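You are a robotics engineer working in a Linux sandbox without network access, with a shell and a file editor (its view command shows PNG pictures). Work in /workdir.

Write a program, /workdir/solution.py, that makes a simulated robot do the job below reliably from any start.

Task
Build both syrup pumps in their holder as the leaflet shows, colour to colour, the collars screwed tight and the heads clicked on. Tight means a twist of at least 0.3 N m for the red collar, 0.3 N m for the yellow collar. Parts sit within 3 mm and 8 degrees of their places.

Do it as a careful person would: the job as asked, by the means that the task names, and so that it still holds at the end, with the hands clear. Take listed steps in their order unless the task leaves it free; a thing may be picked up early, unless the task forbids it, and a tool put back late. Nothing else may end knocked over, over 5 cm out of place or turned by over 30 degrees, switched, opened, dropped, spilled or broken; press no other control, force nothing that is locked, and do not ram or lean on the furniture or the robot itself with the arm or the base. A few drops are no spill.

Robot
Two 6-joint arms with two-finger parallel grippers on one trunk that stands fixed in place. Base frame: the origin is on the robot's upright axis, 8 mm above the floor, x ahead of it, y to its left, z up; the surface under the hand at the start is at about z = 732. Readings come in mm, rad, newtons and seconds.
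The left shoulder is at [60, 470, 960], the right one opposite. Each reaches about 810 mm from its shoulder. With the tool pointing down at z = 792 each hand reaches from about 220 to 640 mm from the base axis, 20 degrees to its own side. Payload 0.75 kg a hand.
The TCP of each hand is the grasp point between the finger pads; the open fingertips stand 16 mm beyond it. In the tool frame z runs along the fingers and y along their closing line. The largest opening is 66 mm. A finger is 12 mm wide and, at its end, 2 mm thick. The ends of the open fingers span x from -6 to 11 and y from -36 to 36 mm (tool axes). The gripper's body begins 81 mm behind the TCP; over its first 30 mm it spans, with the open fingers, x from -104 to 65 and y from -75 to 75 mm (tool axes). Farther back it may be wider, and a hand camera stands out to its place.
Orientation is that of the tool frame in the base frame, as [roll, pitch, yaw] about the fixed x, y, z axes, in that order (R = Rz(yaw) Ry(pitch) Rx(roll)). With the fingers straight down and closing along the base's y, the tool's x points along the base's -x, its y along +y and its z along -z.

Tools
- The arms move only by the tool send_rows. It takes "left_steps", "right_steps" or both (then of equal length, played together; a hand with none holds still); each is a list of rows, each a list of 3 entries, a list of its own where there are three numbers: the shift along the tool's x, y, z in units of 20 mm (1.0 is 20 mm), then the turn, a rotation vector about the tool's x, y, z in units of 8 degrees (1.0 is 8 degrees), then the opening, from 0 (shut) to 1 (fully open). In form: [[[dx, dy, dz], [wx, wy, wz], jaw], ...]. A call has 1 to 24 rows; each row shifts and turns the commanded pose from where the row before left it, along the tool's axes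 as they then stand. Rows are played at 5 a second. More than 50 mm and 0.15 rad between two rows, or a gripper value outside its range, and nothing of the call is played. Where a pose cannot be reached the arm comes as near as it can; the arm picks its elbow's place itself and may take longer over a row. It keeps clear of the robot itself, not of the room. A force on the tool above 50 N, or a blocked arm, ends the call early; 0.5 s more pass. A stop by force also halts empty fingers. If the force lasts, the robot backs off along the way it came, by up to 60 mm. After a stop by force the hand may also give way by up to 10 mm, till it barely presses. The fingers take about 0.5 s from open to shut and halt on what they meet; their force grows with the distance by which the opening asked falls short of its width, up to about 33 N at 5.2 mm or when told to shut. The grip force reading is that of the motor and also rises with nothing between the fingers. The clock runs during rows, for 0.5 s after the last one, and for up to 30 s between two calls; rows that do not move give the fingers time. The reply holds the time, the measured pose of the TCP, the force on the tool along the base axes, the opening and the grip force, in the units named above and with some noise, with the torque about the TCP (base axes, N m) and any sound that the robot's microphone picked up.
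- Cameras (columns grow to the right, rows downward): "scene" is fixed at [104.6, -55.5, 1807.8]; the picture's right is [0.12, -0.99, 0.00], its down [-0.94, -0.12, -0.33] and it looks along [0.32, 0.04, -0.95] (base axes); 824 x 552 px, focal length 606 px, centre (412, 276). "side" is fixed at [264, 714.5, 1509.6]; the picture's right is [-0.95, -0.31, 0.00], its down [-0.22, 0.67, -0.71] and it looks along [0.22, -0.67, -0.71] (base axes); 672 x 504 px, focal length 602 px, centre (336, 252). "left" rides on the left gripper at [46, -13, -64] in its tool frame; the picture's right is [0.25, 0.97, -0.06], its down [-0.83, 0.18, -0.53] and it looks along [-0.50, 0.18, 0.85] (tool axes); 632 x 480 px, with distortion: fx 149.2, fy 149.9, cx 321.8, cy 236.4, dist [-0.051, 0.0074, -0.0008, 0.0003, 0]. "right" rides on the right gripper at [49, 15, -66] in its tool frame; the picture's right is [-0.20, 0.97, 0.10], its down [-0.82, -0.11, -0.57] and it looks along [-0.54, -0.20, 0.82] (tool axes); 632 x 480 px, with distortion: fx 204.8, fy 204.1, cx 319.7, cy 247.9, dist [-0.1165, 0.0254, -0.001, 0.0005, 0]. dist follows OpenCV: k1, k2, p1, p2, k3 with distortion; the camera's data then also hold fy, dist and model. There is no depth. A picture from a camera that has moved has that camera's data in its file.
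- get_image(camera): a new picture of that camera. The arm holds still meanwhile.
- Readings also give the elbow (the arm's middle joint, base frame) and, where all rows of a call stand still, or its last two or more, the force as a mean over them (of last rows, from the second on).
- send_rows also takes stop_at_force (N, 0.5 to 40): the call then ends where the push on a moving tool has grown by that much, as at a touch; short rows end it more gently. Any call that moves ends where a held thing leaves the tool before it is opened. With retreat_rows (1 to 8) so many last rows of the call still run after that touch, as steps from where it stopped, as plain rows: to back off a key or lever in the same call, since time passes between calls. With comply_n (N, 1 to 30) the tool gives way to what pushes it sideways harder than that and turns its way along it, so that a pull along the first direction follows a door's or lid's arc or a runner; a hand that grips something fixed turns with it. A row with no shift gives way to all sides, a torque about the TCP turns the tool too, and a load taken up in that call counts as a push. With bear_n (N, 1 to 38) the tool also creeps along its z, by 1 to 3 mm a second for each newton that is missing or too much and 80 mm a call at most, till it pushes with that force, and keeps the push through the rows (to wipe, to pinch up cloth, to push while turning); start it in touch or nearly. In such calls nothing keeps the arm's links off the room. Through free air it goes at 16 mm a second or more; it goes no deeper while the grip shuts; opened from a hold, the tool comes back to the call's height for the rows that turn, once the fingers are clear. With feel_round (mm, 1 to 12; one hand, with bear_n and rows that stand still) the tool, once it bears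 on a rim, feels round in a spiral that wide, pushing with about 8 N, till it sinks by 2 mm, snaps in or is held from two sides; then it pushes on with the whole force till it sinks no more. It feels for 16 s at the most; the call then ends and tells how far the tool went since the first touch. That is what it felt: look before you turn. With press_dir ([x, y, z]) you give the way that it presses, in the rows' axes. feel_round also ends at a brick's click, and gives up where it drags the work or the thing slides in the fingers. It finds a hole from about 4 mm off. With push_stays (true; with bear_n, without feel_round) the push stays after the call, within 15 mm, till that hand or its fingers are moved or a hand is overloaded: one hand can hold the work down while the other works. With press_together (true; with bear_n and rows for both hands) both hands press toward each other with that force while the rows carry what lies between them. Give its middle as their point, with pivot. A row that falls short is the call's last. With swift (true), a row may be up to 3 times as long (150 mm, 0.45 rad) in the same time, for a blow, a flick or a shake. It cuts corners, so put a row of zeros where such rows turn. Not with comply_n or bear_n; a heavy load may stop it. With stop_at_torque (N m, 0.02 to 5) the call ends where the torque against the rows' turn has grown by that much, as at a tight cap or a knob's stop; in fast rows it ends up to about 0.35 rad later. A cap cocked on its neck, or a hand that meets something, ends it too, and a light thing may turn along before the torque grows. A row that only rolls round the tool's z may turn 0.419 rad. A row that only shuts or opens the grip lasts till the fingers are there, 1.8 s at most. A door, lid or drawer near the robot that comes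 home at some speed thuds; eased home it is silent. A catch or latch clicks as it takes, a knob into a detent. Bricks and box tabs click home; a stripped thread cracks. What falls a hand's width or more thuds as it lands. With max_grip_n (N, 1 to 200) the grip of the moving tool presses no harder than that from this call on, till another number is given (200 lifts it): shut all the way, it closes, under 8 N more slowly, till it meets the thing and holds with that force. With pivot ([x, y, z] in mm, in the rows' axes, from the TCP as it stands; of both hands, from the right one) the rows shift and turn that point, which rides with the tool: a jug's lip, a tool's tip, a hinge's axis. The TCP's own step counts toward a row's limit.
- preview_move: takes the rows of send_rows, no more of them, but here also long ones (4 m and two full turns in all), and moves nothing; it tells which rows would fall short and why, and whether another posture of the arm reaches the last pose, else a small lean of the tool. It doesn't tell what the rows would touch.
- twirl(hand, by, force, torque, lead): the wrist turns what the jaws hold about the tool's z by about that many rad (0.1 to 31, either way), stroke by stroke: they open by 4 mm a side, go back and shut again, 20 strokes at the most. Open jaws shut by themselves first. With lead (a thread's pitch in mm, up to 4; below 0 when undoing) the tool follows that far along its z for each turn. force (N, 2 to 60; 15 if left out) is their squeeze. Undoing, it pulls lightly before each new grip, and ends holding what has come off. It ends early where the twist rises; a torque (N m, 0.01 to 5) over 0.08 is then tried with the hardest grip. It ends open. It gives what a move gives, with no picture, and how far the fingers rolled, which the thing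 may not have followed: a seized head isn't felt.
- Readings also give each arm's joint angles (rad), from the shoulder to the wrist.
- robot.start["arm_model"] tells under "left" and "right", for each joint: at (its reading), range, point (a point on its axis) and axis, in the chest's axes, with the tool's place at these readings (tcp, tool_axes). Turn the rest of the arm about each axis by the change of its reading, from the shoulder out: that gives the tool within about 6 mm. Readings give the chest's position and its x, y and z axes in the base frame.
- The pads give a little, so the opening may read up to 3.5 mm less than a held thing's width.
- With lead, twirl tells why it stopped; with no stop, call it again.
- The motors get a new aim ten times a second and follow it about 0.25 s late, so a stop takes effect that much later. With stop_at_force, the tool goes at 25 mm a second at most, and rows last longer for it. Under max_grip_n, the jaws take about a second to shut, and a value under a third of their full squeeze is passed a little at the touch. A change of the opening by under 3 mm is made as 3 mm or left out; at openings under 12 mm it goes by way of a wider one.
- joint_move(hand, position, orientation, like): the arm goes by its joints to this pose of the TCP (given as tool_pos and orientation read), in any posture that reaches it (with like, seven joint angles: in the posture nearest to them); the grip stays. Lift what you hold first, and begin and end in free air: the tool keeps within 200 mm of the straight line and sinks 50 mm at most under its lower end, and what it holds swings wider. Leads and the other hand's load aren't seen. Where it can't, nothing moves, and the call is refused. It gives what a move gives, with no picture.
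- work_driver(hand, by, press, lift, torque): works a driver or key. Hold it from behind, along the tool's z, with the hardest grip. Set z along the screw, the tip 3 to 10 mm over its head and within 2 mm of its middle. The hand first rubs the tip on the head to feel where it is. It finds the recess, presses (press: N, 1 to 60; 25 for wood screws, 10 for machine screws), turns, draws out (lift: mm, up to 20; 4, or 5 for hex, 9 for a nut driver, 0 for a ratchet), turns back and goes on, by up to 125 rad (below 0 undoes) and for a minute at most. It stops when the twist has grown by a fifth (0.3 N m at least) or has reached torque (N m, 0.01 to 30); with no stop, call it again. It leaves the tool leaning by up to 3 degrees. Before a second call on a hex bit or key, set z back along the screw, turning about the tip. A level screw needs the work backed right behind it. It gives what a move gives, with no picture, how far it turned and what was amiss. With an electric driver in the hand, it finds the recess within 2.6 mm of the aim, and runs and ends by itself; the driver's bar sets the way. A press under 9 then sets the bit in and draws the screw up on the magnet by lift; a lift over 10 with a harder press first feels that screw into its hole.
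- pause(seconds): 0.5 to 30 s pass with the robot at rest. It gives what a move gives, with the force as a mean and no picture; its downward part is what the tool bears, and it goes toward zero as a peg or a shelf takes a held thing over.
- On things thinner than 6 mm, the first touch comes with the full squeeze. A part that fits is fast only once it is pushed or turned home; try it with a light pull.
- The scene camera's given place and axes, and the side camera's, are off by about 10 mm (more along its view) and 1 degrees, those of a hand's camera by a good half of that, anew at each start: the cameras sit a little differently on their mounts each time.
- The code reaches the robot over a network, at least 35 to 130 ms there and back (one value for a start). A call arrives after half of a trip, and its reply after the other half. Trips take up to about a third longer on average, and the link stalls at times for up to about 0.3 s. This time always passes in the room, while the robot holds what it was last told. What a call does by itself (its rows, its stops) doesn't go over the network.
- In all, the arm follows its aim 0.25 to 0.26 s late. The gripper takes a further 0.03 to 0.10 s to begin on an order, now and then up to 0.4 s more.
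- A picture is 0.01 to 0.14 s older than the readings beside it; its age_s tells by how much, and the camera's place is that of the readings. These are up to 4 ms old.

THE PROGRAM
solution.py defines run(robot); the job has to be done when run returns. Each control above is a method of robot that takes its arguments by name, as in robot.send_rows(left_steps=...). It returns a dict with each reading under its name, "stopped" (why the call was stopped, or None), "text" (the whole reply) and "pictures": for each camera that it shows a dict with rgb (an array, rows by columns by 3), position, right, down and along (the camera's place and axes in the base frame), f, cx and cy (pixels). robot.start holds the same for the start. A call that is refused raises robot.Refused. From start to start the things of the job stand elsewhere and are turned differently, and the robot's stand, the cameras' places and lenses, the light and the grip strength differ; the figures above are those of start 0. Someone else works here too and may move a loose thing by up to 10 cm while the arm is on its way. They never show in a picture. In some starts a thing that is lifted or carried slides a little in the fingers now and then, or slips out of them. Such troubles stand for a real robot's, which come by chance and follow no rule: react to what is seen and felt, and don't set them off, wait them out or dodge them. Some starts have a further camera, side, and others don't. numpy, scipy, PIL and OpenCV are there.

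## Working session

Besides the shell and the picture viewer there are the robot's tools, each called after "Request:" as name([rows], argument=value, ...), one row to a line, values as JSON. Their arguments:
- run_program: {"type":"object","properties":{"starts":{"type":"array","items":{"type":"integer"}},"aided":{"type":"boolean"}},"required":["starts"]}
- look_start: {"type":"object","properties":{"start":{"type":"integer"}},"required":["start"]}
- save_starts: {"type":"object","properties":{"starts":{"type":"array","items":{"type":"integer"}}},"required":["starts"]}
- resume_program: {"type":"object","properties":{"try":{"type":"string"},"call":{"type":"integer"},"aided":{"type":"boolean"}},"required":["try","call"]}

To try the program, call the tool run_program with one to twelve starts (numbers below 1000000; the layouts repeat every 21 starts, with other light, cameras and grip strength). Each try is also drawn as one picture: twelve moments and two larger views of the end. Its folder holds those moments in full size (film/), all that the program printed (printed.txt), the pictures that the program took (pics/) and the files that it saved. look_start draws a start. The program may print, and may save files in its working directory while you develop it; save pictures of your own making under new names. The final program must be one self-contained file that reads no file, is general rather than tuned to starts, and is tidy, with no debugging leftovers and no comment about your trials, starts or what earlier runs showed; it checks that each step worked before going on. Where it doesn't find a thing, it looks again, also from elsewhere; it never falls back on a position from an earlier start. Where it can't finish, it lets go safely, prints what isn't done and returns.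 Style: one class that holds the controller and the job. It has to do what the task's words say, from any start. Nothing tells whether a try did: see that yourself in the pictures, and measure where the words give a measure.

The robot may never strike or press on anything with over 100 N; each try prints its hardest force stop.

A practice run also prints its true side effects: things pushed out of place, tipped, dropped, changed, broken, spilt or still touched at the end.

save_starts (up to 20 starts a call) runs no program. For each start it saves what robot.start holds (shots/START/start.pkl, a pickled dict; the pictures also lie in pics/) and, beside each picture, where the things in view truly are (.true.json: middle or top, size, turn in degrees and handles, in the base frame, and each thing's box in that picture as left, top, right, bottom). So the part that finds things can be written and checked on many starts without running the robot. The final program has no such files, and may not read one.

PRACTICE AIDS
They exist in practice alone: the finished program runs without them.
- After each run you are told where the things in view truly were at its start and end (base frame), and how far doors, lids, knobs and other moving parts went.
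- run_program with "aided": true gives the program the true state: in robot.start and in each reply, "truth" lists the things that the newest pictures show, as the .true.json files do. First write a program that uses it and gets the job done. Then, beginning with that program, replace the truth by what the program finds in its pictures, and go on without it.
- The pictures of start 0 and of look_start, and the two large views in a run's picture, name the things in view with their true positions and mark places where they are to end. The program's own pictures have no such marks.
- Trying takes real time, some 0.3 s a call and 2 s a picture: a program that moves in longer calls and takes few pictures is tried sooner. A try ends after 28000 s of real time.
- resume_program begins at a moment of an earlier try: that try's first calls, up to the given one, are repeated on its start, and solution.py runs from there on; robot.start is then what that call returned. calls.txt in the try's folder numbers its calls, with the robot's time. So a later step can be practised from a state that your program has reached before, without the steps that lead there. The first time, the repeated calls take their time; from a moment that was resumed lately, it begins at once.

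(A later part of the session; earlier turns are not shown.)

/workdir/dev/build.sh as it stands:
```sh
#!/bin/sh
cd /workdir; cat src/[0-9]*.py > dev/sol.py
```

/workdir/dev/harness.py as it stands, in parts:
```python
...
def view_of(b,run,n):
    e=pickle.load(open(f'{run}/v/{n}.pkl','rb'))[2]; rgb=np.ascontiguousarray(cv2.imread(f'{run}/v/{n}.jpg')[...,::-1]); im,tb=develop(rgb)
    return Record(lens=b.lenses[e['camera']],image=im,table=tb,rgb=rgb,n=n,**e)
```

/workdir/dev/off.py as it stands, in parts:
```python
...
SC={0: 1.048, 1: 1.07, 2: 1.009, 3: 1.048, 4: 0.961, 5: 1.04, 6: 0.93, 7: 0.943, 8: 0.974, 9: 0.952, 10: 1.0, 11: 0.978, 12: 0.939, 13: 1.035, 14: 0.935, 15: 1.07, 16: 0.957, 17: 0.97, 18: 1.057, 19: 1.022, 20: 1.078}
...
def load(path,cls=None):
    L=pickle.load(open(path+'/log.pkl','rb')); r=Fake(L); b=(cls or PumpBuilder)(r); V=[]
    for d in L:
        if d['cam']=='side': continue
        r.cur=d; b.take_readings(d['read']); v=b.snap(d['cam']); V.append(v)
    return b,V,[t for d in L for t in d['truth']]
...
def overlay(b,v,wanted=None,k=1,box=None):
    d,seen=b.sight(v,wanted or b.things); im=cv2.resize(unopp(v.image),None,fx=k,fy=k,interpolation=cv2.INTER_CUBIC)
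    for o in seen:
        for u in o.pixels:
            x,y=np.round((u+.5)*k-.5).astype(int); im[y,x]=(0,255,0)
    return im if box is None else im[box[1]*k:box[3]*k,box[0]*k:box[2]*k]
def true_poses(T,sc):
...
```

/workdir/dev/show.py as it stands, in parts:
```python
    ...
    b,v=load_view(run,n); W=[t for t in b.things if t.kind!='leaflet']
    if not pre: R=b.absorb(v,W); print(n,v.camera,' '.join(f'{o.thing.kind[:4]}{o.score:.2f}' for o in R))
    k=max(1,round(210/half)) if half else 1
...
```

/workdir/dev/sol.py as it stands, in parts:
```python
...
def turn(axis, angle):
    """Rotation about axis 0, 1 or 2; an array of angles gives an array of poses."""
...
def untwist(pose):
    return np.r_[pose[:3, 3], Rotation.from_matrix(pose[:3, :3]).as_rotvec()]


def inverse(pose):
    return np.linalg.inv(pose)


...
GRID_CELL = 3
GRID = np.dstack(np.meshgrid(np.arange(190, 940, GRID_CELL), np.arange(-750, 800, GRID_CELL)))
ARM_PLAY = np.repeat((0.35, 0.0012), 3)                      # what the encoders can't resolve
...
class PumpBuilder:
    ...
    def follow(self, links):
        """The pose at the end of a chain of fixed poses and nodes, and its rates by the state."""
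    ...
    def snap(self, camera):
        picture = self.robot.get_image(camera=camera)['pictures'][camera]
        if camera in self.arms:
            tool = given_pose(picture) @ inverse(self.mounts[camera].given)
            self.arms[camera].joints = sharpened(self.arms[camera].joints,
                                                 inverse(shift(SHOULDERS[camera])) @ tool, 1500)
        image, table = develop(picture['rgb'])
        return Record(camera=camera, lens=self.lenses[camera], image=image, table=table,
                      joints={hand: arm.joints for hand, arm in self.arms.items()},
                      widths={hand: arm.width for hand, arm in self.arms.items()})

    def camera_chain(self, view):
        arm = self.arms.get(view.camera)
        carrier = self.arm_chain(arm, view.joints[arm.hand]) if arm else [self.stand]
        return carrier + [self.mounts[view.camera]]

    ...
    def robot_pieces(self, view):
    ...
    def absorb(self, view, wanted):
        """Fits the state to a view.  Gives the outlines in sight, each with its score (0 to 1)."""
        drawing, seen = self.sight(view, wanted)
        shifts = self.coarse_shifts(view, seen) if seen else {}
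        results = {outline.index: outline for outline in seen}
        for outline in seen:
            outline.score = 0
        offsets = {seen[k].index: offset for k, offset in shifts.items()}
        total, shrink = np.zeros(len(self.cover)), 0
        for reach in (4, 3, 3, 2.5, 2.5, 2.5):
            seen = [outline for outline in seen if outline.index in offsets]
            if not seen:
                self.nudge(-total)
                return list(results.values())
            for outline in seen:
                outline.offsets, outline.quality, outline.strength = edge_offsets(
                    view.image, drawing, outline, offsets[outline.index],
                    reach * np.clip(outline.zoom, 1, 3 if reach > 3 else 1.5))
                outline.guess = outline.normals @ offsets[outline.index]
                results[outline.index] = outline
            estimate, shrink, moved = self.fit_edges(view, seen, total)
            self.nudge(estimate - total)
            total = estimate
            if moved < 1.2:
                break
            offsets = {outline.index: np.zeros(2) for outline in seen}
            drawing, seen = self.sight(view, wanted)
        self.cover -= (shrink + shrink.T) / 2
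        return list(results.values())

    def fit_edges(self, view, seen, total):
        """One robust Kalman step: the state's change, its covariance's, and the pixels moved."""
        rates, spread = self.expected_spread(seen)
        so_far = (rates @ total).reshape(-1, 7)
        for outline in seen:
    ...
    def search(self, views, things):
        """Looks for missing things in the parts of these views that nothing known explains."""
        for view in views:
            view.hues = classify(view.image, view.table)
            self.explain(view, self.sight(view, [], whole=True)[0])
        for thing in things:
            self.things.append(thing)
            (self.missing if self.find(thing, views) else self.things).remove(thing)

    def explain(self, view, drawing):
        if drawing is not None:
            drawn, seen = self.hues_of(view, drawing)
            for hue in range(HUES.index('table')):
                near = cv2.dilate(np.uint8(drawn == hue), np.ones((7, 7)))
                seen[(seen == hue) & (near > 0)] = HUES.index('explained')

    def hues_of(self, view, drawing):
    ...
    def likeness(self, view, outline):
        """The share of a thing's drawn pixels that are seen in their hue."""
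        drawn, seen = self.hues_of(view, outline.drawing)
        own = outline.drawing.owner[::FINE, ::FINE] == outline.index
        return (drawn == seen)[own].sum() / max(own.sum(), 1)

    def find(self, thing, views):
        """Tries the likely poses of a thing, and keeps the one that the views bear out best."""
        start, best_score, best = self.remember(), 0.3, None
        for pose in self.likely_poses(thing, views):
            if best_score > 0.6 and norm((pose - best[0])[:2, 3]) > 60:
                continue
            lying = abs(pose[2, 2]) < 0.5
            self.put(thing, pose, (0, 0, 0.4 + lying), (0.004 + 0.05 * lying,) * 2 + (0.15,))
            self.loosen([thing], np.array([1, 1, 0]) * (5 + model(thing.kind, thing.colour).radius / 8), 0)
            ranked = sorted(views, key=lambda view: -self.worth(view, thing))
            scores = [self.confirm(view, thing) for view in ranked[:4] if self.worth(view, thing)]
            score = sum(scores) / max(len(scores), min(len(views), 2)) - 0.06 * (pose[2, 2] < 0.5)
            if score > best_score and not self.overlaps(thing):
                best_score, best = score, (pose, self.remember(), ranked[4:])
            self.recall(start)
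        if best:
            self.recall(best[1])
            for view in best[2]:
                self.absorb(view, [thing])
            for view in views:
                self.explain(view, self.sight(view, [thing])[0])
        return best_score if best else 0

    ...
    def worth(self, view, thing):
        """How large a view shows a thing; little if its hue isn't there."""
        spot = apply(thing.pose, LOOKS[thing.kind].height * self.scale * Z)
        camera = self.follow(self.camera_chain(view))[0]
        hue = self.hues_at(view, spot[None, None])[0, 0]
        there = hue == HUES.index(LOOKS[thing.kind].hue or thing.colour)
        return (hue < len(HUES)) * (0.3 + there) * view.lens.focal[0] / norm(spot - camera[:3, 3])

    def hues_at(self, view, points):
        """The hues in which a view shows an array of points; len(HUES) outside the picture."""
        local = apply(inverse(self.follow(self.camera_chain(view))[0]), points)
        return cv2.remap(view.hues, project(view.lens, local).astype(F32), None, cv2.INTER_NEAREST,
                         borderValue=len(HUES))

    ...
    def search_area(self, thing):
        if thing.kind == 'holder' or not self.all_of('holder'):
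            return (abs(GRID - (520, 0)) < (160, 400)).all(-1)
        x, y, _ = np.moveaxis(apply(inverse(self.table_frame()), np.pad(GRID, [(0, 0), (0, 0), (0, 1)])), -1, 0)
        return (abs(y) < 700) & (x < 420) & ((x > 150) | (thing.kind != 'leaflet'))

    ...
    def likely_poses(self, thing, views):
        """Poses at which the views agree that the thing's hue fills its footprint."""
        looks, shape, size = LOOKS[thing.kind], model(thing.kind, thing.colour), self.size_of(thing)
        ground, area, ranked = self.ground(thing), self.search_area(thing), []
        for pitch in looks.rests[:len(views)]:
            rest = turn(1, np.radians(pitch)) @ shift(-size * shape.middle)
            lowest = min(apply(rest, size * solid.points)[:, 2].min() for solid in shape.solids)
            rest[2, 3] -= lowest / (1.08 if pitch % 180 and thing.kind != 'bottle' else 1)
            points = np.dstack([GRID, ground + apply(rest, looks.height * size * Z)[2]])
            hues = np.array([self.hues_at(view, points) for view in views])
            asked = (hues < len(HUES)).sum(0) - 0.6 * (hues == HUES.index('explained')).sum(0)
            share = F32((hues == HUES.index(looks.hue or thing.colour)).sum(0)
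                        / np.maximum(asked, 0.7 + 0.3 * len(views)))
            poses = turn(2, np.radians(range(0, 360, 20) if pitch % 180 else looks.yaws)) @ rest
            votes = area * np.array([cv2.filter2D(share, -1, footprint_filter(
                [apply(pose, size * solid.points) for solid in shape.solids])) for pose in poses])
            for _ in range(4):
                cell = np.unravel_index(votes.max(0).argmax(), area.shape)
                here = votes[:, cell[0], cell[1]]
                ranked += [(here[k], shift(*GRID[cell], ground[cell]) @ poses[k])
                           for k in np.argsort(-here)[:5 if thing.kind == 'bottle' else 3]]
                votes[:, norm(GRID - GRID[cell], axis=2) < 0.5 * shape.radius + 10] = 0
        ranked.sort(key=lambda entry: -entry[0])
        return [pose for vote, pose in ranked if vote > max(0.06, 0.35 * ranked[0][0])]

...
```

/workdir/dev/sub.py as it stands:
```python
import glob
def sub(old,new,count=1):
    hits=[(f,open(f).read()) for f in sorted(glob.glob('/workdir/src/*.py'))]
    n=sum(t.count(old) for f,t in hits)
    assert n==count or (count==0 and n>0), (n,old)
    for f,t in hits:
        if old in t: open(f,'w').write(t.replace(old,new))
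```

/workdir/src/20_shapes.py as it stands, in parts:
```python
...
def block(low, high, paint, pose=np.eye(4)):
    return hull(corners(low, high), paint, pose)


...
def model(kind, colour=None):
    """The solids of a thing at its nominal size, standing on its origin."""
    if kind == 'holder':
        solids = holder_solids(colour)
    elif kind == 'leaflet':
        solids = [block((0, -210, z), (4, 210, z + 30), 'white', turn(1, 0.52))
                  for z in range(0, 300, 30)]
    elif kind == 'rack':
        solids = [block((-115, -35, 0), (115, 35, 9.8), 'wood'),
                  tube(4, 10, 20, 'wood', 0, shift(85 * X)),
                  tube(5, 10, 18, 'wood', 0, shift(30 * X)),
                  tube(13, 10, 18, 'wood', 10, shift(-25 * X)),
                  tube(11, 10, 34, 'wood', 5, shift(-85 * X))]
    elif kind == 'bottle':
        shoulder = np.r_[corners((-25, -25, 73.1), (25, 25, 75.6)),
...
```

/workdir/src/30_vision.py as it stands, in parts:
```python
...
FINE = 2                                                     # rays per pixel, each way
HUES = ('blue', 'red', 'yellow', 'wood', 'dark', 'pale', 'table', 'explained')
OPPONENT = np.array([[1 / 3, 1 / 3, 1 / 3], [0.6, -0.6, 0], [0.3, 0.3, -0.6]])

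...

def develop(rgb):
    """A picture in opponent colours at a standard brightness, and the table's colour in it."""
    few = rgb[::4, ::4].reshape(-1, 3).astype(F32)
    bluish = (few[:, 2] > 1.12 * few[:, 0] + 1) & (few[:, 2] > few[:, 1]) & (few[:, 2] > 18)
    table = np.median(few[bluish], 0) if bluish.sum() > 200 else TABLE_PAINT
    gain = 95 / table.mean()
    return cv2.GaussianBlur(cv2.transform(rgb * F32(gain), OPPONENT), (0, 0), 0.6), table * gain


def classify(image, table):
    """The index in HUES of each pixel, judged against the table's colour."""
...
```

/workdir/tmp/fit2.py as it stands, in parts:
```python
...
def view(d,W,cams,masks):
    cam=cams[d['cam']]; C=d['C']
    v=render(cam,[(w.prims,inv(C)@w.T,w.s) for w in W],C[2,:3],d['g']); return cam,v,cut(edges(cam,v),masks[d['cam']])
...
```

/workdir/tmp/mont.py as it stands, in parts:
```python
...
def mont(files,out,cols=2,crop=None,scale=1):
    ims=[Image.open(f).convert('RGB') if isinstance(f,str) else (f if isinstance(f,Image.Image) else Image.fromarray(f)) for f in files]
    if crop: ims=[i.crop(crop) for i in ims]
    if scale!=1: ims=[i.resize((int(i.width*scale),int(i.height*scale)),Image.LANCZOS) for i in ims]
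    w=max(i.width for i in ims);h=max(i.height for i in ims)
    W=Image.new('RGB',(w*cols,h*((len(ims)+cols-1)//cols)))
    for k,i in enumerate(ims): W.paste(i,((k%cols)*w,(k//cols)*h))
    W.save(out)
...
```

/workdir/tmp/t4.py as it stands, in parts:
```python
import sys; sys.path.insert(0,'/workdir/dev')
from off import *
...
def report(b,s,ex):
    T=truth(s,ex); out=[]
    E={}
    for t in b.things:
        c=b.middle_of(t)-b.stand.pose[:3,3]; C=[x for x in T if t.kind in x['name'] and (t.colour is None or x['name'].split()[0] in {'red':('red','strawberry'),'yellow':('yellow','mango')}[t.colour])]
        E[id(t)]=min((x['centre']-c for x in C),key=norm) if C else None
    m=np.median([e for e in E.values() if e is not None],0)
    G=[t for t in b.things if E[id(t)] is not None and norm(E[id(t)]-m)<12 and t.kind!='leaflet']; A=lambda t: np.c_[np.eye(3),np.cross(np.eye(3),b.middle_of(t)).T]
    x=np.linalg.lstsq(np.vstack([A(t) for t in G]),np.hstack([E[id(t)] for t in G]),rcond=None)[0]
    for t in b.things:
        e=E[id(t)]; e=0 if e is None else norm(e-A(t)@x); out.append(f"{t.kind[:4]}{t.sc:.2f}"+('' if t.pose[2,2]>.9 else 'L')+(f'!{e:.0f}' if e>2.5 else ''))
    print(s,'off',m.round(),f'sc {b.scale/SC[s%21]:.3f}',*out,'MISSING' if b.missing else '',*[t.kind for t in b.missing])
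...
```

View /workdir/tmp/a.png

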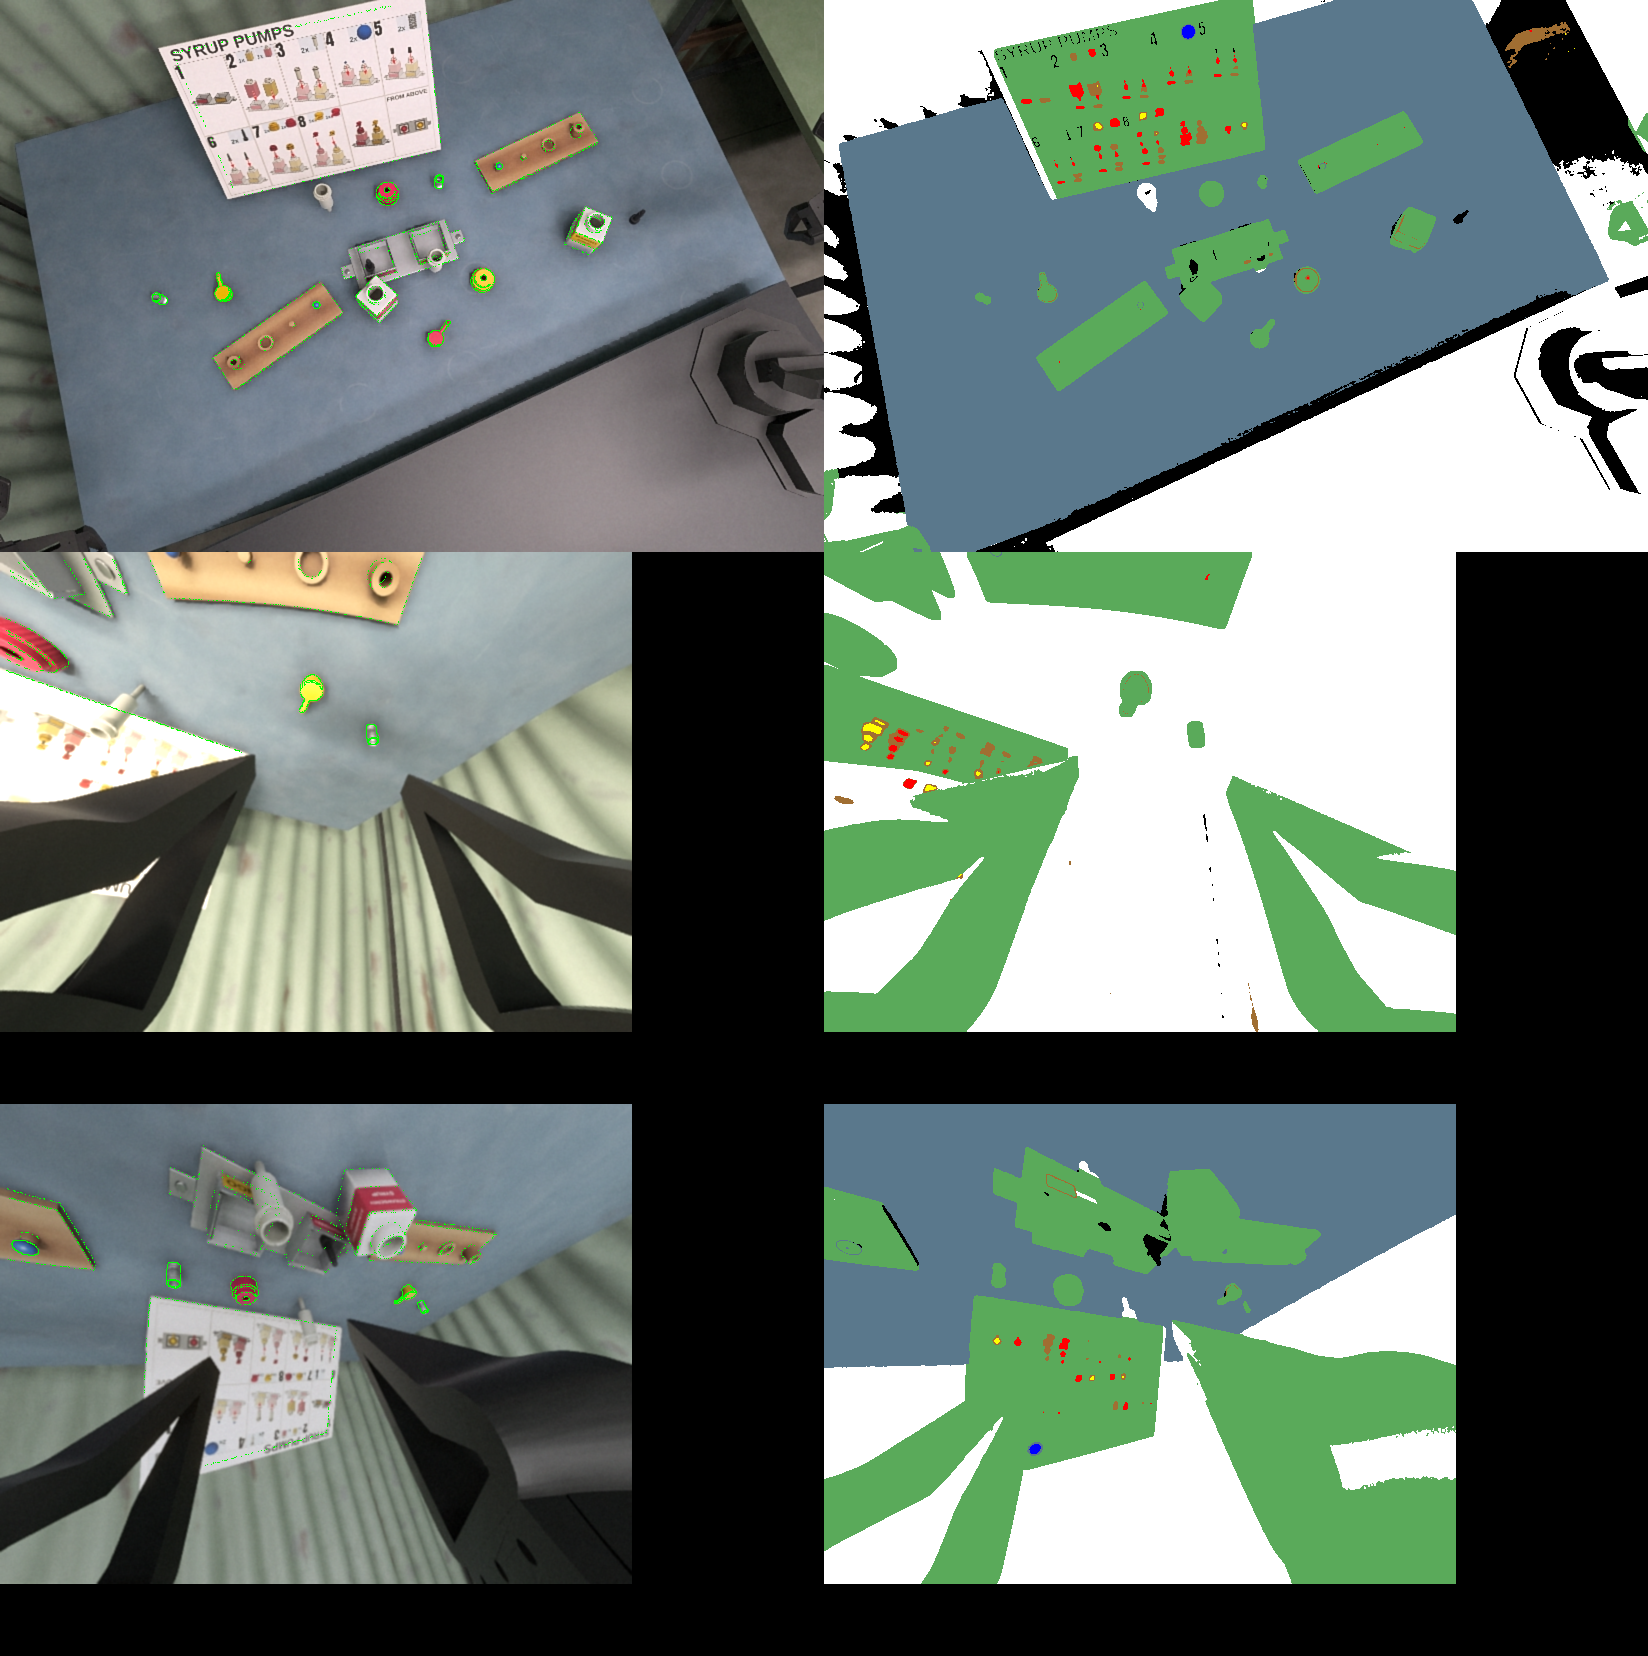

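```bash
cd /workdir && export OPENBLAS_NUM_THREADS=1 && python - <<'EOF'
import sys; sys.path.insert(0,'/workdir/dev')
from sub import sub
p='src/30_vision.py'; t=open(p).read(); a=t.index('def develop('); b=t.index('    gain = 95')
t=t[:a]+'''def develop(rgb, lens, camera):
    """A picture in opponent colours at a standard brightness, and the table's colour in it."""
    few = rgb[::4, ::4].reshape(-1, 3) + 1.0
    rays = lens.rays[::4 * FINE, ::4 * FINE].reshape(-1, 3) @ camera[:3, :3].T
    spots = camera[:2, 3] + rays[:, :2] * camera[2, 3] / np.maximum(-rays[:, 2:], 1e-3)
    on_table = (abs(spots - (550, 0)) < (320, 600)).all(1)
    few = few[on_table] if on_table.sum() > 100 else few
    few = few[few[:, 2] >= 0.5 * np.percentile(few[:, 2], 70)]
    blueness = few[:, 2] / few[:, 0]
    table = np.median(few[blueness >= np.percentile(blueness, 85) - 0.08], 0)
'''+t[b:]
open(p,'w').write(t)
sub("""        image, table = develop(picture['rgb'])
        return Record(camera=camera, lens=self.lenses[camera], image=image, table=table,
                      joints={hand: arm.joints for hand, arm in self.arms.items()},
                      widths={hand: arm.width for hand, arm in self.arms.items()})
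""","""        view = Record(camera=camera, lens=self.lenses[camera],
                      joints={hand: arm.joints for hand, arm in self.arms.items()},
                      widths={hand: arm.width for hand, arm in self.arms.items()})
        view.image, view.table = develop(picture['rgb'], view.lens, self.camera_pose(view))
        view.hues = classify(view.image, view.table)
        return view

    def camera_pose(self, view):
        return self.follow(self.camera_chain(view))[0]
""")
sub("        camera = self.follow(self.camera_chain(view))[0]\n","        camera = self.camera_pose(view)\n")
sub("inverse(self.follow(self.camera_chain(view))[0])","inverse(self.camera_pose(view))")
sub("'table', 'explained')\n","'table')\nUNSEEN, EXPLAINED = 7, 8                                     # a further index, and a flag on one\n")
sub("            view.hues = classify(view.image, view.table)\n            self.explain","            view.hues %= EXPLAINED\n            self.explain")
sub("= HUES.index('explained')\n","+= EXPLAINED\n")
sub("(drawn == seen)[own].sum()","((drawn == seen) + 0.6 * (drawn + EXPLAINED == seen))[own].sum()")
sub("(hue < len(HUES)) *","(hue != UNSEEN) *")
sub("len(HUES) outside","UNSEEN outside"); sub("borderValue=len(HUES)","borderValue=UNSEEN")
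sub("(hues < len(HUES)).sum(0) - 0.6 * (hues == HUES.index('explained')).sum(0)","(hues < UNSEEN).sum(0) + 0.3 * (hues > UNSEEN).sum(0)")
sub("np.arange(190, 940, GRID_CELL)","np.arange(180, 940, GRID_CELL)")
sub("return (abs(y) < 700) &","return (GRID[..., 0] > 212) & (abs(y) < 700) &")
t=open('dev/harness.py').read()
t=t.replace("im,tb=develop(rgb)\n    return Record(lens=b.lenses[e['camera']],image=im,table=tb,rgb=rgb,n=n,**e)","v=Record(lens=b.lenses[e['camera']],rgb=rgb,n=n,**e)\n    v.image,v.table=develop(rgb,v.lens,b.camera_pose(v)); v.hues=classify(v.image,v.table); return v")
open('dev/harness.py','w').write(t)
from off import *
import glob
for s in list(range(42,52)):
    L=pickle.load(open(f'runs/007_start{s}/log.pkl','rb')); print(s,SC[s%21],[(t['size'],t['centre'],t['yaw']) for d in L for t in d['truth'] if 'leaf' in t['name']][:1])
EOF
sh dev/build.sh; (python tmp/t4.py 42 43 44 48 49 50 > tmp/o1.txt 2>&1 & python tmp/t4.py 45 46 47 51 53 54 > tmp/o2.txt 2>&1; wait); cat tmp/o1.txt tmp/o2.txt
```

```text
42 1.048 [([434.0, 199.0, 274.0], [820.0, 12.0, 869.0], -100.0)]
43 1.07 [([404.0, 185.0, 255.0], [842.0, -25.0, 873.0], -91.0)]
44 1.009 [([445.0, 204.0, 281.0], [796.0, -115.0, 872.0], -86.0)]
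45 1.048 [([434.0, 199.0, 274.0], [826.0, 58.0, 887.0], -80.0)]
46 0.961 [([439.0, 201.0, 277.0], [765.0, 200.0, 873.0], -80.0)]
47 1.04 []
48 0.93 [([419.0, 192.0, 265.0], [760.0, 179.0, 866.0], -79.0)]
49 0.943 [([444.0, 204.0, 280.0], [812.0, 206.0, 880.0], -84.0)]
50 0.974 [([389.0, 178.0, 246.0], [856.0, 26.0, 868.0], -88.0)]
51 0.952 [([420.0, 193.0, 265.0], [716.0, 78.0, 875.0], -91.0)]
8 3+18s 42 off [ 1. -3.  0.] sc 0.997 hold0.51 rack0.79 rack0.81 bott0.80 coll0.94 coll0.87 head0.95 head0.97 leaf0.69!25 bott0.64 barr0.42 plun0.87 plun0.82 ball0.86 ball0.84 spri0.50 spri0.43 MISSING barrel
8 3+18s 43 off [ 2. 26. -6.] sc 0.999 hold0.77 rack0.84 rack0.82!4 bott0.85 coll0.96 coll0.93!5 head0.95 head0.87 leaf0.69!39 barr0.76 barr0.41!28 plun0.51 plun0.33L!210 ball0.78 ball0.70!31 spri0.62 spri0.55 MISSING bottle
9 2+14s 44 off [-4. -8. -0.] sc 1.003 hold0.85 rack0.90 rack0.81 bott0.84 bott0.73 coll0.90 coll0.82 head0.96 head0.91 leaf0.74!29 barr0.92 barr0.63 plun0.90 plun0.59 ball0.81 ball0.42 spri0.60 spri0.55 
9 3+14s 48 off [-2.  9.  1.] sc 1.001 hold0.36 rack0.51 rack0.57 bott0.68 bott0.70 coll0.73 coll0.59 head0.86 head0.96 leaf0.89!20 barr0.76 barr0.38L!328 plun0.85 plun0.58 ball0.80 ball0.74 spri0.73 MISSING spring
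7 2+15s 49 off [4. 6. 1.] sc 0.997 hold0.83 rack0.93 rack0.90 coll0.98 coll0.80 head0.91 head0.84 leaf0.77!28 bott0.59 bott0.61 barr0.86 barr0.87 plun0.82 plun0.84 ball0.78 ball0.71 spri0.76 spri0.74 
8 2+13s 50 off [7. 6. 2.] sc 0.996 hold0.77 rack0.92 rack0.62 bott0.73!6 coll0.90 coll0.92 head0.95 head0.91 leaf0.77!23 bott0.81 barr0.69 barr0.72 plun0.85 plun0.89 ball0.86 ball0.77 spri0.55 spri0.43 
6 2+17s 45 off [ -1. -14.   2.] sc 0.992 hold0.95 rack0.84 rack0.75 coll0.91 head0.64 head0.82 leaf0.71!27 bott0.63 bott0.68 coll0.83 barr0.89 barr0.88!3 plun0.75 plun0.82 ball0.76 ball0.72 spri0.70 spri0.48 
8 2+14s 46 off [-3. -9. -1.] sc 0.998 hold0.85 rack0.88 rack0.90 bott0.84 coll0.95 coll0.96 head0.98 head0.91 leaf0.70!26 bott0.69 barr0.90 barr0.55 plun0.86 plun0.75 ball0.77 spri0.73 MISSING ball spring
8 2+15s 47 off [-0. -6.  0.] sc 1.004 hold0.87 rack0.87 rack0.89 bott0.82 coll0.90 coll0.87 head0.98 head0.93 leaf0.69 bott0.79 barr0.71 barr0.40L!224 plun0.91 plun0.84 ball0.80 ball0.74 spri0.66 MISSING spring
8 2+17s 51 off [ 4. 13.  3.] sc 0.996 hold0.88 rack0.83 rack0.87 bott0.75 coll0.93 coll0.89 head0.94 head0.83 leaf0.94!21 bott0.56 barr0.89 barr0.51 plun0.61 plun0.87 ball0.67 ball0.81 spri0.80 spri0.44 
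7 2+16s 53 off [3. 6. 1.] sc 1.001 hold0.84 rack0.64 rack0.80 coll0.85 coll0.79 head0.73 head0.81 leaf0.79!20 bott0.77 bott0.75 barr0.75 barr0.50 plun0.88 plun0.85 ball0.84 ball0.86 spri0.60 spri0.45 
9 3+12s 54 off [13. -7. -5.] sc 0.980 hold0.80 rack0.82!6 rack0.87!5 bott0.85 bott0.73!4 coll0.90!4 coll0.81!3 head0.91!6 head0.88!4 leaf0.74!30 barr0.65!5 barr0.77!4 plun0.86!8 plun0.84!6 ball0.80!4 ball0.75!5 spri0.70!6 spri0.52!6 
```

```bash
cd /workdir && export OPENBLAS_NUM_THREADS=1 && cat > tmp/t5.py <<'EOF'
from t4 import *
import glob
class C(B):
    def find(s,t,V):
        r=super().find(t,V); print(f'{t.kind} {r:.2f} sc {s.scale/SC[st%21]:.3f}±{s.cover[0,0]**.5:.3f} cam',untwist(inverse(s.mounts['scene'].given)@s.mounts['scene'].pose)*[1,1,1,57,57,57]); return r
ims=[]
for st in map(int,sys.argv[1:]):
    b,V,ex=load(glob.glob(f'runs/*_start{st}')[0],C)
    b.search(V[:1],[t for t in b.missing if t.kind in('holder','rack','bottle','collar','head')]); ims.append(overlay(b,V[0]))
    for k in (0,8):
      for i in (5,8,6,4):
        v=V[i+k]; R=b.absorb(v,b.things+[p for p in b.robot_pieces(v) if p.kind=='finger' and p.arm.hand==v.camera]); print(i+k,f'{b.scale/SC[st%21]:.3f}',*[f'{o.thing.kind[:4]}{o.score:.2f}' for o in R])
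        if i==5: ims.append(overlay(b,v))
mont(ims,'tmp/a.png',3,scale=.8)
EOF
python tmp/t5.py 43 54
```

```text
holder 0.77 sc 1.003±0.015 cam [ 4.46  8.15  3.3  -1.65  0.86 -0.  ]
rack 0.84 sc 0.999±0.014 cam [ 4.57 11.16  3.61 -1.34  0.85  0.04]
rack 0.82 sc 1.002±0.012 cam [ 6.02 12.75  3.69 -1.21  0.68  0.19]
bottle 0.85 sc 0.999±0.012 cam [10.06 11.38  4.18 -1.5   0.43  0.5 ]
bottle 0.00 sc 0.999±0.012 cam [10.06 11.38  4.18 -1.5   0.43  0.5 ]
collar 0.96 sc 0.991±0.011 cam [ 8.96 16.7   6.82 -1.63  0.35  0.59]
collar 0.93 sc 0.991±0.010 cam [ 9.   16.74  6.93 -1.64  0.33  0.64]
head 0.95 sc 0.992±0.010 cam [ 9.11 17.4   6.37 -1.64  0.31  0.54]
head 0.87 sc 0.992±0.010 cam [ 8.93 17.48  6.33 -1.64  0.33  0.57]
5 0.996 hold0.00 rack0.87 rack0.75 bott0.75 coll0.90 head0.72 head0.74 fing0.97 fing1.00
8 0.994 hold0.79 rack0.88 rack0.69 bott0.84 coll0.90 head0.72 head0.71 fing1.00 fing1.00
6 0.994 hold0.82 rack0.85 rack0.81 coll0.90 head0.66 head0.76 fing0.99 fing0.75
4 0.996 hold0.74 rack0.90 rack0.99 bott0.79 coll0.86 coll0.98 fing0.98 fing0.94
13 0.995 hold0.00 rack0.93 rack0.84 bott0.78 coll0.90 coll0.00 head0.00 fing0.98 fing0.95
16 0.995 hold0.74 rack0.92 bott0.42 coll0.91 head0.88 head0.90 fing1.00 fing0.89
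14 0.996 hold0.74 rack0.98 bott0.82 coll0.99 head0.75 head0.91 fing0.69 fing0.99
12 0.995 hold0.50 rack0.87 rack0.87 bott0.75 coll0.95 coll0.89 fing0.99 fing0.99
holder 0.80 sc 1.011±0.016 cam [ 0.88  1.33 -2.28  0.19 -0.27  0.16]
rack 0.82 sc 1.008±0.014 cam [-0.14  3.46 -2.06  0.39 -0.1   0.02]
rack 0.87 sc 1.003±0.013 cam [ 1.05  1.71 -2.33  0.19 -0.24  0.14]
bottle 0.85 sc 1.002±0.013 cam [-0.37  0.51 -3.32 -0.12 -0.01  0.05]
bottle 0.73 sc 0.999±0.012 cam [-1.13  2.27 -3.06 -0.13  0.04  0.26]
collar 0.90 sc 0.999±0.012 cam [-1.06  2.22 -3.24 -0.15  0.03  0.28]
collar 0.81 sc 0.999±0.011 cam [-1.06  2.37 -3.04 -0.16  0.02  0.28]
head 0.91 sc 0.998±0.011 cam [-1.04  2.21 -2.57 -0.16  0.06  0.36]
head 0.88 sc 0.999±0.010 cam [-1.43  2.   -3.21 -0.16  0.11  0.48]
5 0.997 hold0.76 rack0.74 rack0.96 bott0.64 coll0.85 head0.83 fing0.98 fing0.87
8 0.995 hold0.85 rack0.87 bott0.84 coll0.96 coll0.99 head0.97 fing0.99 fing1.00
6 0.998 hold0.80 rack0.65 bott0.82 bott0.73 coll0.81 head0.95 fing0.94 fing0.59
4 0.996 hold0.82 rack0.94 bott0.48 bott0.56 coll0.67 coll0.93 head0.93 head0.82 fing0.98 fing0.93
13 0.996 hold0.52 rack0.89 rack0.87 coll0.97 head0.87 fing0.99 fing0.97
16 0.997 hold0.70 rack0.90 bott0.83 bott0.88 coll0.92 head0.93 fing1.00 fing1.00
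14 0.997 hold0.65 rack0.86 bott0.77 coll0.92 coll0.96 head0.91 fing0.56 fing0.98
12 0.999 hold0.32 rack0.84 rack0.83 bott0.81 coll0.91 head0.93 fing1.00 fing0.99
```

View /workdir/tmp/a.png

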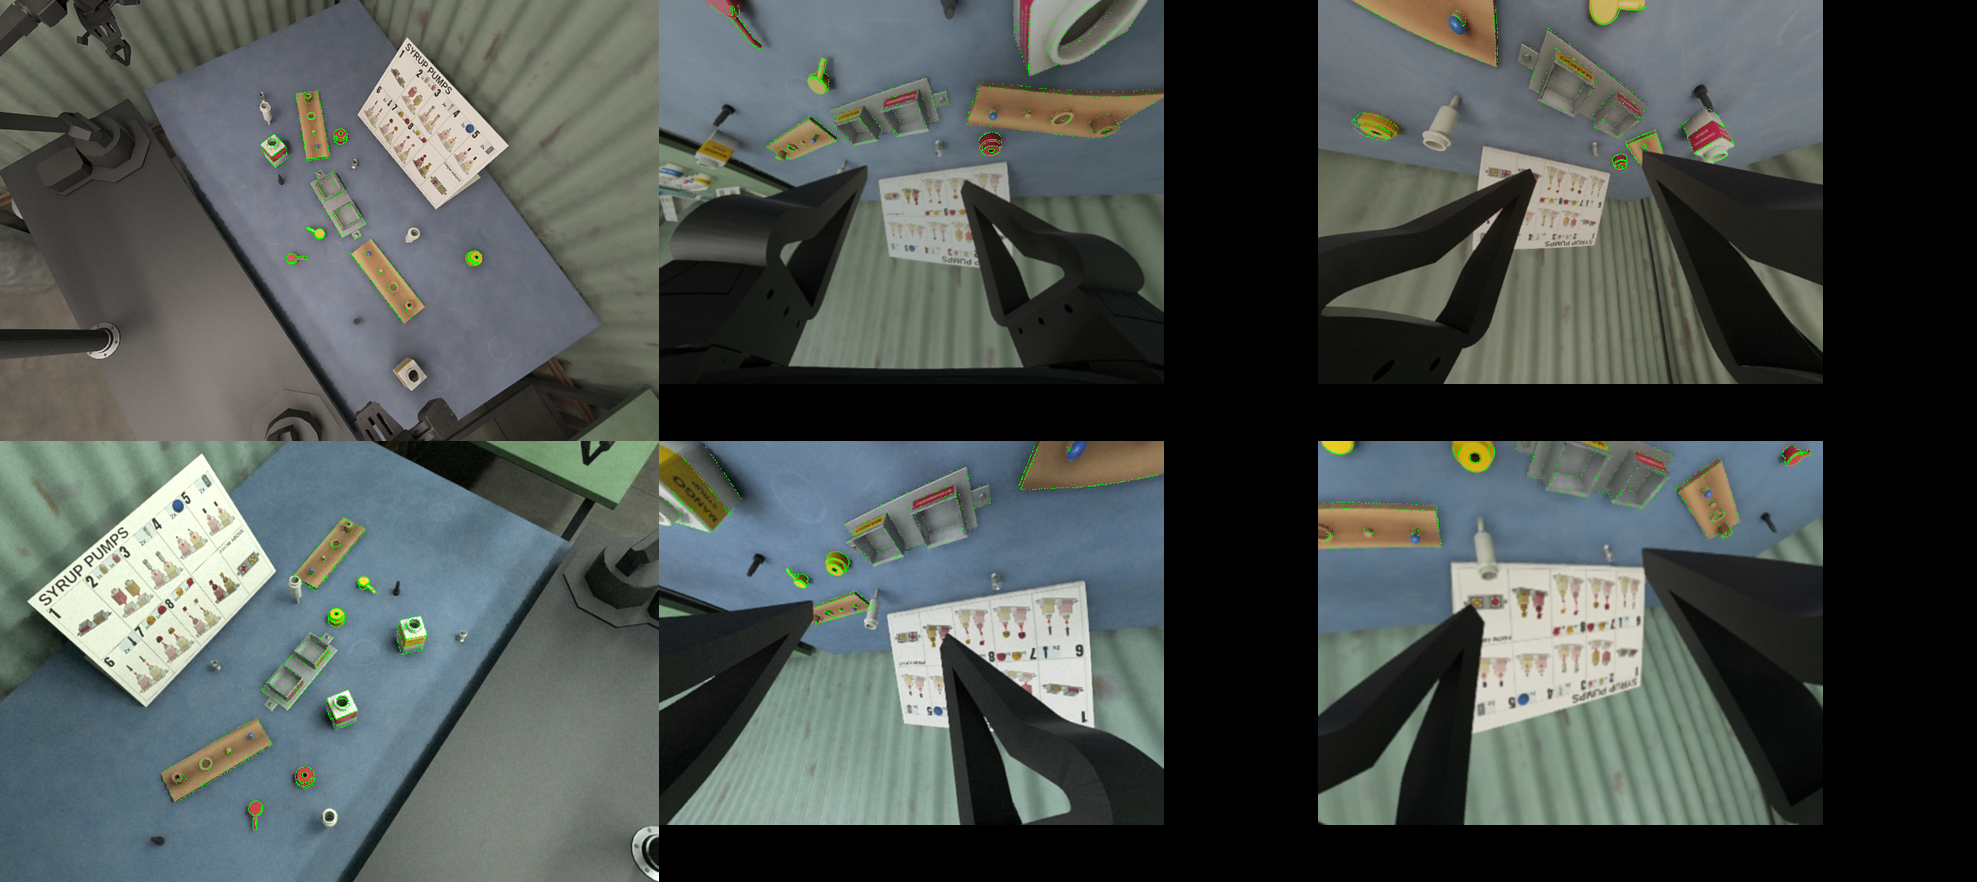

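```bash
cd /workdir && export OPENBLAS_NUM_THREADS=1 && python - <<'EOF'
import sys; sys.path.insert(0,'/workdir/dev')
from sub import sub
sub("""        for pose in self.likely_poses(thing, views):
""","""        for pose in self.likely_poses(thing, views):
            if thing.kind == 'leaflet':                      # only an obstacle, of no known size
                thing.pose = pose
                return 1
""")
sub("""        solids = [block((0, -210, z), (4, 210, z + 30), 'white', turn(1, 0.52))
                  for z in range(0, 300, 30)]""","""        solids = [block((0, -225, z), (4, 225, z + 32), 'white', turn(1, 0.52))
                  for z in range(0, 320, 32)]""")
sub("""        self.cover -= (shrink + shrink.T) / 2
        return list(results.values())
""","""        self.cover -= (shrink + shrink.T) / 2
        matched = [outline for outline in results.values() if outline.score]
        unmatched = [outline.thing for outline in results.values() if not outline.score]
        if matched and unmatched and reach < 4:
            return matched + self.absorb(view, unmatched)
        return list(results.values())
""")
t=open('tmp/t4.py').read()
t=t.replace("        e=E[id(t)]; e=0 if","        if t.kind=='leaflet' and E[id(t)] is not None: L=[x for x in T if 'leaf' in x['name']][0]; out.append(str(untwist(inverse(t.pose)@true_poses([L],1)[0][2])[[0,1,5]]*[1,1,57]//1)); continue\n        e=E[id(t)]; e=0 if")
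open('tmp/t4.py','w').write(t)
EOF
sh dev/build.sh; (python tmp/t4.py 42 43 44 48 49 50 > tmp/o1.txt 2>&1 & python tmp/t4.py 45 46 47 51 53 54 > tmp/o2.txt 2>&1; wait); cat tmp/o1.txt tmp/o2.txt;  python tmp/t4.py 47 | sed 's/np.float64//g' | tail -n +2;  python tmp/t4.py 46 | sed 's/np.float64//g' | tail -n +2
```

```text
8 2+17s 42 off [ 2. -4. -1.] sc 0.998 hold0.51 rack0.79 rack0.81 bott0.80 coll0.94 coll0.87 head0.95 head0.97 [  8. -10.  -1.] bott0.65 barr0.67 plun0.86 plun0.83 ball0.80 ball0.86 spri0.51 spri0.43 MISSING barrel
8 3+17s 43 off [ 6. 26. -8.] sc 0.997 hold0.77 rack0.84 rack0.82!3 bott0.85 coll0.96 coll0.93!3 head0.95 head0.87 [23. 12.  1.] barr0.74 plun0.82 plun0.34L!210 ball0.59 ball0.54!33 spri0.56 spri0.54 MISSING bottle barrel
9 3+11s 44 off [-3. -8. -1.] sc 0.999 hold0.85 rack0.90 rack0.81 bott0.84 bott0.73 coll0.90 coll0.82 head0.96 head0.91 [ 4. -8.  0.] barr0.87 barr0.63 plun0.88 plun0.73 ball0.86 ball0.78 spri0.58 spri0.55 
9 3+12s 48 off [-4.  9.  1.] sc 1.001 hold0.36 rack0.51 rack0.57 bott0.68 bott0.70 coll0.73 coll0.59 head0.86 head0.96 [ 4. -1. -1.] barr0.77 barr0.44L!144 plun0.84 plun0.58 ball0.75 ball0.76 spri0.72 spri0.33L!222 
7 2+12s 49 off [4. 6. 2.] sc 0.998 hold0.83 rack0.93 rack0.90 coll0.98 coll0.80 head0.91 head0.84 [12.  7. -1.] bott0.60 bott0.64 barr0.87 barr0.87 plun0.82 plun0.84 ball0.79 ball0.71 spri0.76 spri0.73 
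8 2+12s 50 off [7. 7. 2.] sc 0.996 hold0.77 rack0.92 rack0.62 bott0.73!6 coll0.90 coll0.92 head0.95 head0.91 [23.  4.  1.] bott0.81 barr0.74 barr0.69 plun0.85 plun0.89 ball0.84 ball0.75 spri0.54 spri0.49 
6 2+13s 45 off [ -3. -14.   3.] sc 0.998 hold0.95 rack0.84 rack0.75 coll0.91 head0.64 head0.82 [  6. -17.  -2.] bott0.63 bott0.69 coll0.82 barr0.89 barr0.89 plun0.75 plun0.81 ball0.75 ball0.77 spri0.64 spri0.69 
8 2+13s 46 off [-3. -9. -1.] sc 0.997 hold0.85 rack0.88 rack0.90 bott0.84 coll0.95 coll0.96 head0.98 head0.91 [ 2. -9. -2.] bott0.70 barr0.84 barr0.54 plun0.87 plun0.75 ball0.77 spri0.71 MISSING ball spring
8 2+14s 47 off [ 1. -5. -1.] sc 1.002 hold0.87 rack0.87 rack0.89 bott0.82 coll0.90 coll0.87 head0.98 head0.93 leaf1.00 bott0.80 barr0.81 plun0.91 plun0.84 ball0.67 ball0.79 spri0.66 spri0.36 MISSING barrel
8 2+16s 51 off [ 4. 12.  3.] sc 0.998 hold0.88 rack0.83 rack0.87 bott0.75 coll0.93 coll0.89 head0.94 head0.83 [7. 0. 1.] bott0.56 barr0.88 barr0.50 plun0.88 plun0.62 ball0.67 ball0.82 spri0.80 spri0.46 
7 2+15s 53 off [4. 7. 0.] sc 1.000 hold0.84 rack0.64 rack0.80 coll0.85 coll0.79 head0.73 head0.81 [3. 0. 0.] bott0.77 bott0.77 barr0.77 barr0.51 plun0.85 plun0.86 ball0.85 ball0.86 spri0.61 spri0.49!377 
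9 2+11s 54 off [ 9. -7. -1.] sc 0.999 hold0.80 rack0.82 rack0.87 bott0.85 bott0.73 coll0.90 coll0.81 head0.91 head0.88 [ 17. -12.   0.] barr0.67 barr0.32L!367 plun0.89 plun0.85 ball0.81 spri0.75 spri0.50 MISSING ball
barrel [(750, 183, 10), (873, 254, 10), (801, 231, 102), (870, -209, 10), (774, 237, 10), (939, 675, 0), (834, 231, 0), (939, -501, 102)] [(0.17), (0.22), (0.3), (0.11), (0.34), (0.0), (0.25), (0.0), (0.0), (0.0), (0.23), (0.0)]
[([651.0, -77.0, 784.0], [32.0, 31.0, 102.0]), ([727.0, 142.0, 784.0], [32.0, 31.0, 102.0])]
ball [(528, -123, 9), (528, -138, 9)] [0, 0, 0, 0, 0, 0, 0, (0.0)]
[([457.0, 285.0, 758.0], [12.0, 12.0, 12.0]), ([515.0, -136.0, 758.0], [12.0, 12.0, 12.0])]
spring [(663, -147, 0), (633, 402, 0), (718, -18, 8), (704, 6, 8), (629, 400, 8), (655, 410, 8), (709, 8, 8), (653, 414, 8)] [(0.4), (0.0), (0.43), (0.36), (0.09), (0.05), (0.0), (0.04), (0.86), (0.05), (0.0), (0.01)]
[([575.0, 332.0, 748.0], [16.0, 16.0, 29.0]), ([657.0, -158.0, 748.0], [16.0, 16.0, 29.0])]Traceback (most recent call last):
  File "/workdir/tmp/t4.py", line 30, in <module>
    P=np.uint8([(0,0,255),(255,0,0),(255,255,0),(160,110,50),(0,0,0),(255,255,255),(90,120,140),(90,170,90)]); mont([im for i in (0,3,13) for im in (overlay(b,V[i]),P[V[i].hues])],'tmp/a.png',2)
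                                                                                                                                                                     ~^^^^^^^^^^^
IndexError: index 13 is out of bounds for axis 0 with size 8
Traceback (most recent call last):
  File "/workdir/tmp/t4.py", line 30, in <module>
    P=np.uint8([(0,0,255),(255,0,0),(255,255,0),(160,110,50),(0,0,0),(255,255,255),(90,120,140),(90,170,90)]); mont([im for i in (0,3,13) for im in (overlay(b,V[i]),P[V[i].hues])],'tmp/a.png',2)
                                                                                                                                                                     ~^^^^^^^^^^^
IndexError: index 12 is out of bounds for axis 0 with size 8
```

```bash
cd /workdir && export OPENBLAS_NUM_THREADS=1 && sed -i 's/P\[V\[i\].hues\]/P[np.minimum(V[i].hues,7)]/' tmp/t4.py && cat > tmp/t5.py <<'EOF'
from t4 import *
import glob
ims=[]
for st in map(int,sys.argv[1:]):
    b,V,ex=load(glob.glob(f'runs/*_start{st}')[0],B)
    b.search(V[:1],[t for t in b.missing if t.kind in('holder','rack','bottle','collar','head')])
    for i in (5,8,6,4,3,1,7,2):
      for k in (0,8):
        v=V[i+k]; R=b.absorb(v,b.things+[p for p in b.robot_pieces(v) if p.kind=='finger' and p.arm.hand==v.camera]); 
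        if k: print(i+k,f'{b.scale/SC[st%21]:.3f}',*[f'{o.thing.kind[:4]}{o.score:.2f}' for o in R])
    print([(untwist(e.pose)*[1,1,1,1e3,1e3,1e3]).round() for e in b.arms['right'].errors])
    ims+=[overlay(b,V[i]) for i in (9,10,11)]
mont(ims,'tmp/a.png',3,scale=.8)
EOF
python tmp/t5.py 43 46
```

```text
13 0.994 rack0.01 rack0.71 bott0.07 fing0.98 fing0.95 hold0.02 coll0.27 coll0.00
16 0.994 rack0.32 coll0.00 fing0.92 fing0.91 hold0.00 head0.00 head0.00
14 0.994 rack0.68 coll0.04 fing0.63 fing0.92 hold0.00 bott0.00 head0.00 head0.00
12 1.001 rack0.54 coll0.75 fing0.98 fing0.99 hold0.00 rack0.00 coll0.00 head0.00
11 1.001 hold0.00 rack0.00 coll0.00 fing0.97 fing0.83
9 0.998 coll0.91 fing0.98 fing0.79 hold0.00 rack0.00 coll0.00 head0.00
15 0.998 rack0.40 coll0.56 fing0.92 fing0.99 hold0.00 rack0.00 head0.00 head0.00
10 0.999 rack0.00 coll0.00 fing0.84 fing0.99
[array([  5.,   8., -11.,   4.,   1.,  -8.]), array([-0., -0., -0.,  2., 10., -0.]), array([-0., -0.,  0.,  4., -2., -1.]), array([-0., -0.,  0., 11., -0.,  4.]), array([-0., -1., -0.,  1.,  8., -1.]), array([ 1., -1., -1., 29., -0., -5.])]
13 1.014 hold0.81 rack0.74 rack0.67 coll0.93 fing0.99 fing0.96
16 1.009 hold0.85 rack0.84 coll0.91 coll0.94 head0.93 fing1.00 fing0.72
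14 1.007 hold0.81 rack0.86 rack0.86 bott0.75 coll0.94 coll0.94 head0.89 head0.83 fing0.66 fing0.99
12 1.002 rack0.80 coll0.93 fing0.98 fing0.99
11 1.001 rack0.97 coll0.91 fing1.00 fing0.80
9 1.001 rack0.83 coll0.90 fing0.98 fing0.78
15 0.999 hold0.75 rack0.85 coll0.88 coll0.93 head0.85 fing0.83 fing1.00
10 0.999 fing0.43 fing0.95
[array([ 2.,  3.,  1., -0., -0., 16.]), array([ 0., -0.,  0., -0.,  0.,  0.]), array([ 0., -0., -0., -0.,  2.,  0.]), array([  0.,  -0.,  -0., -13.,  -0.,  -0.]), array([  0.,  -0.,  -0.,  -0., -40.,   1.]), array([ 0., -0.,  0., 31., -0., -0.])]
```

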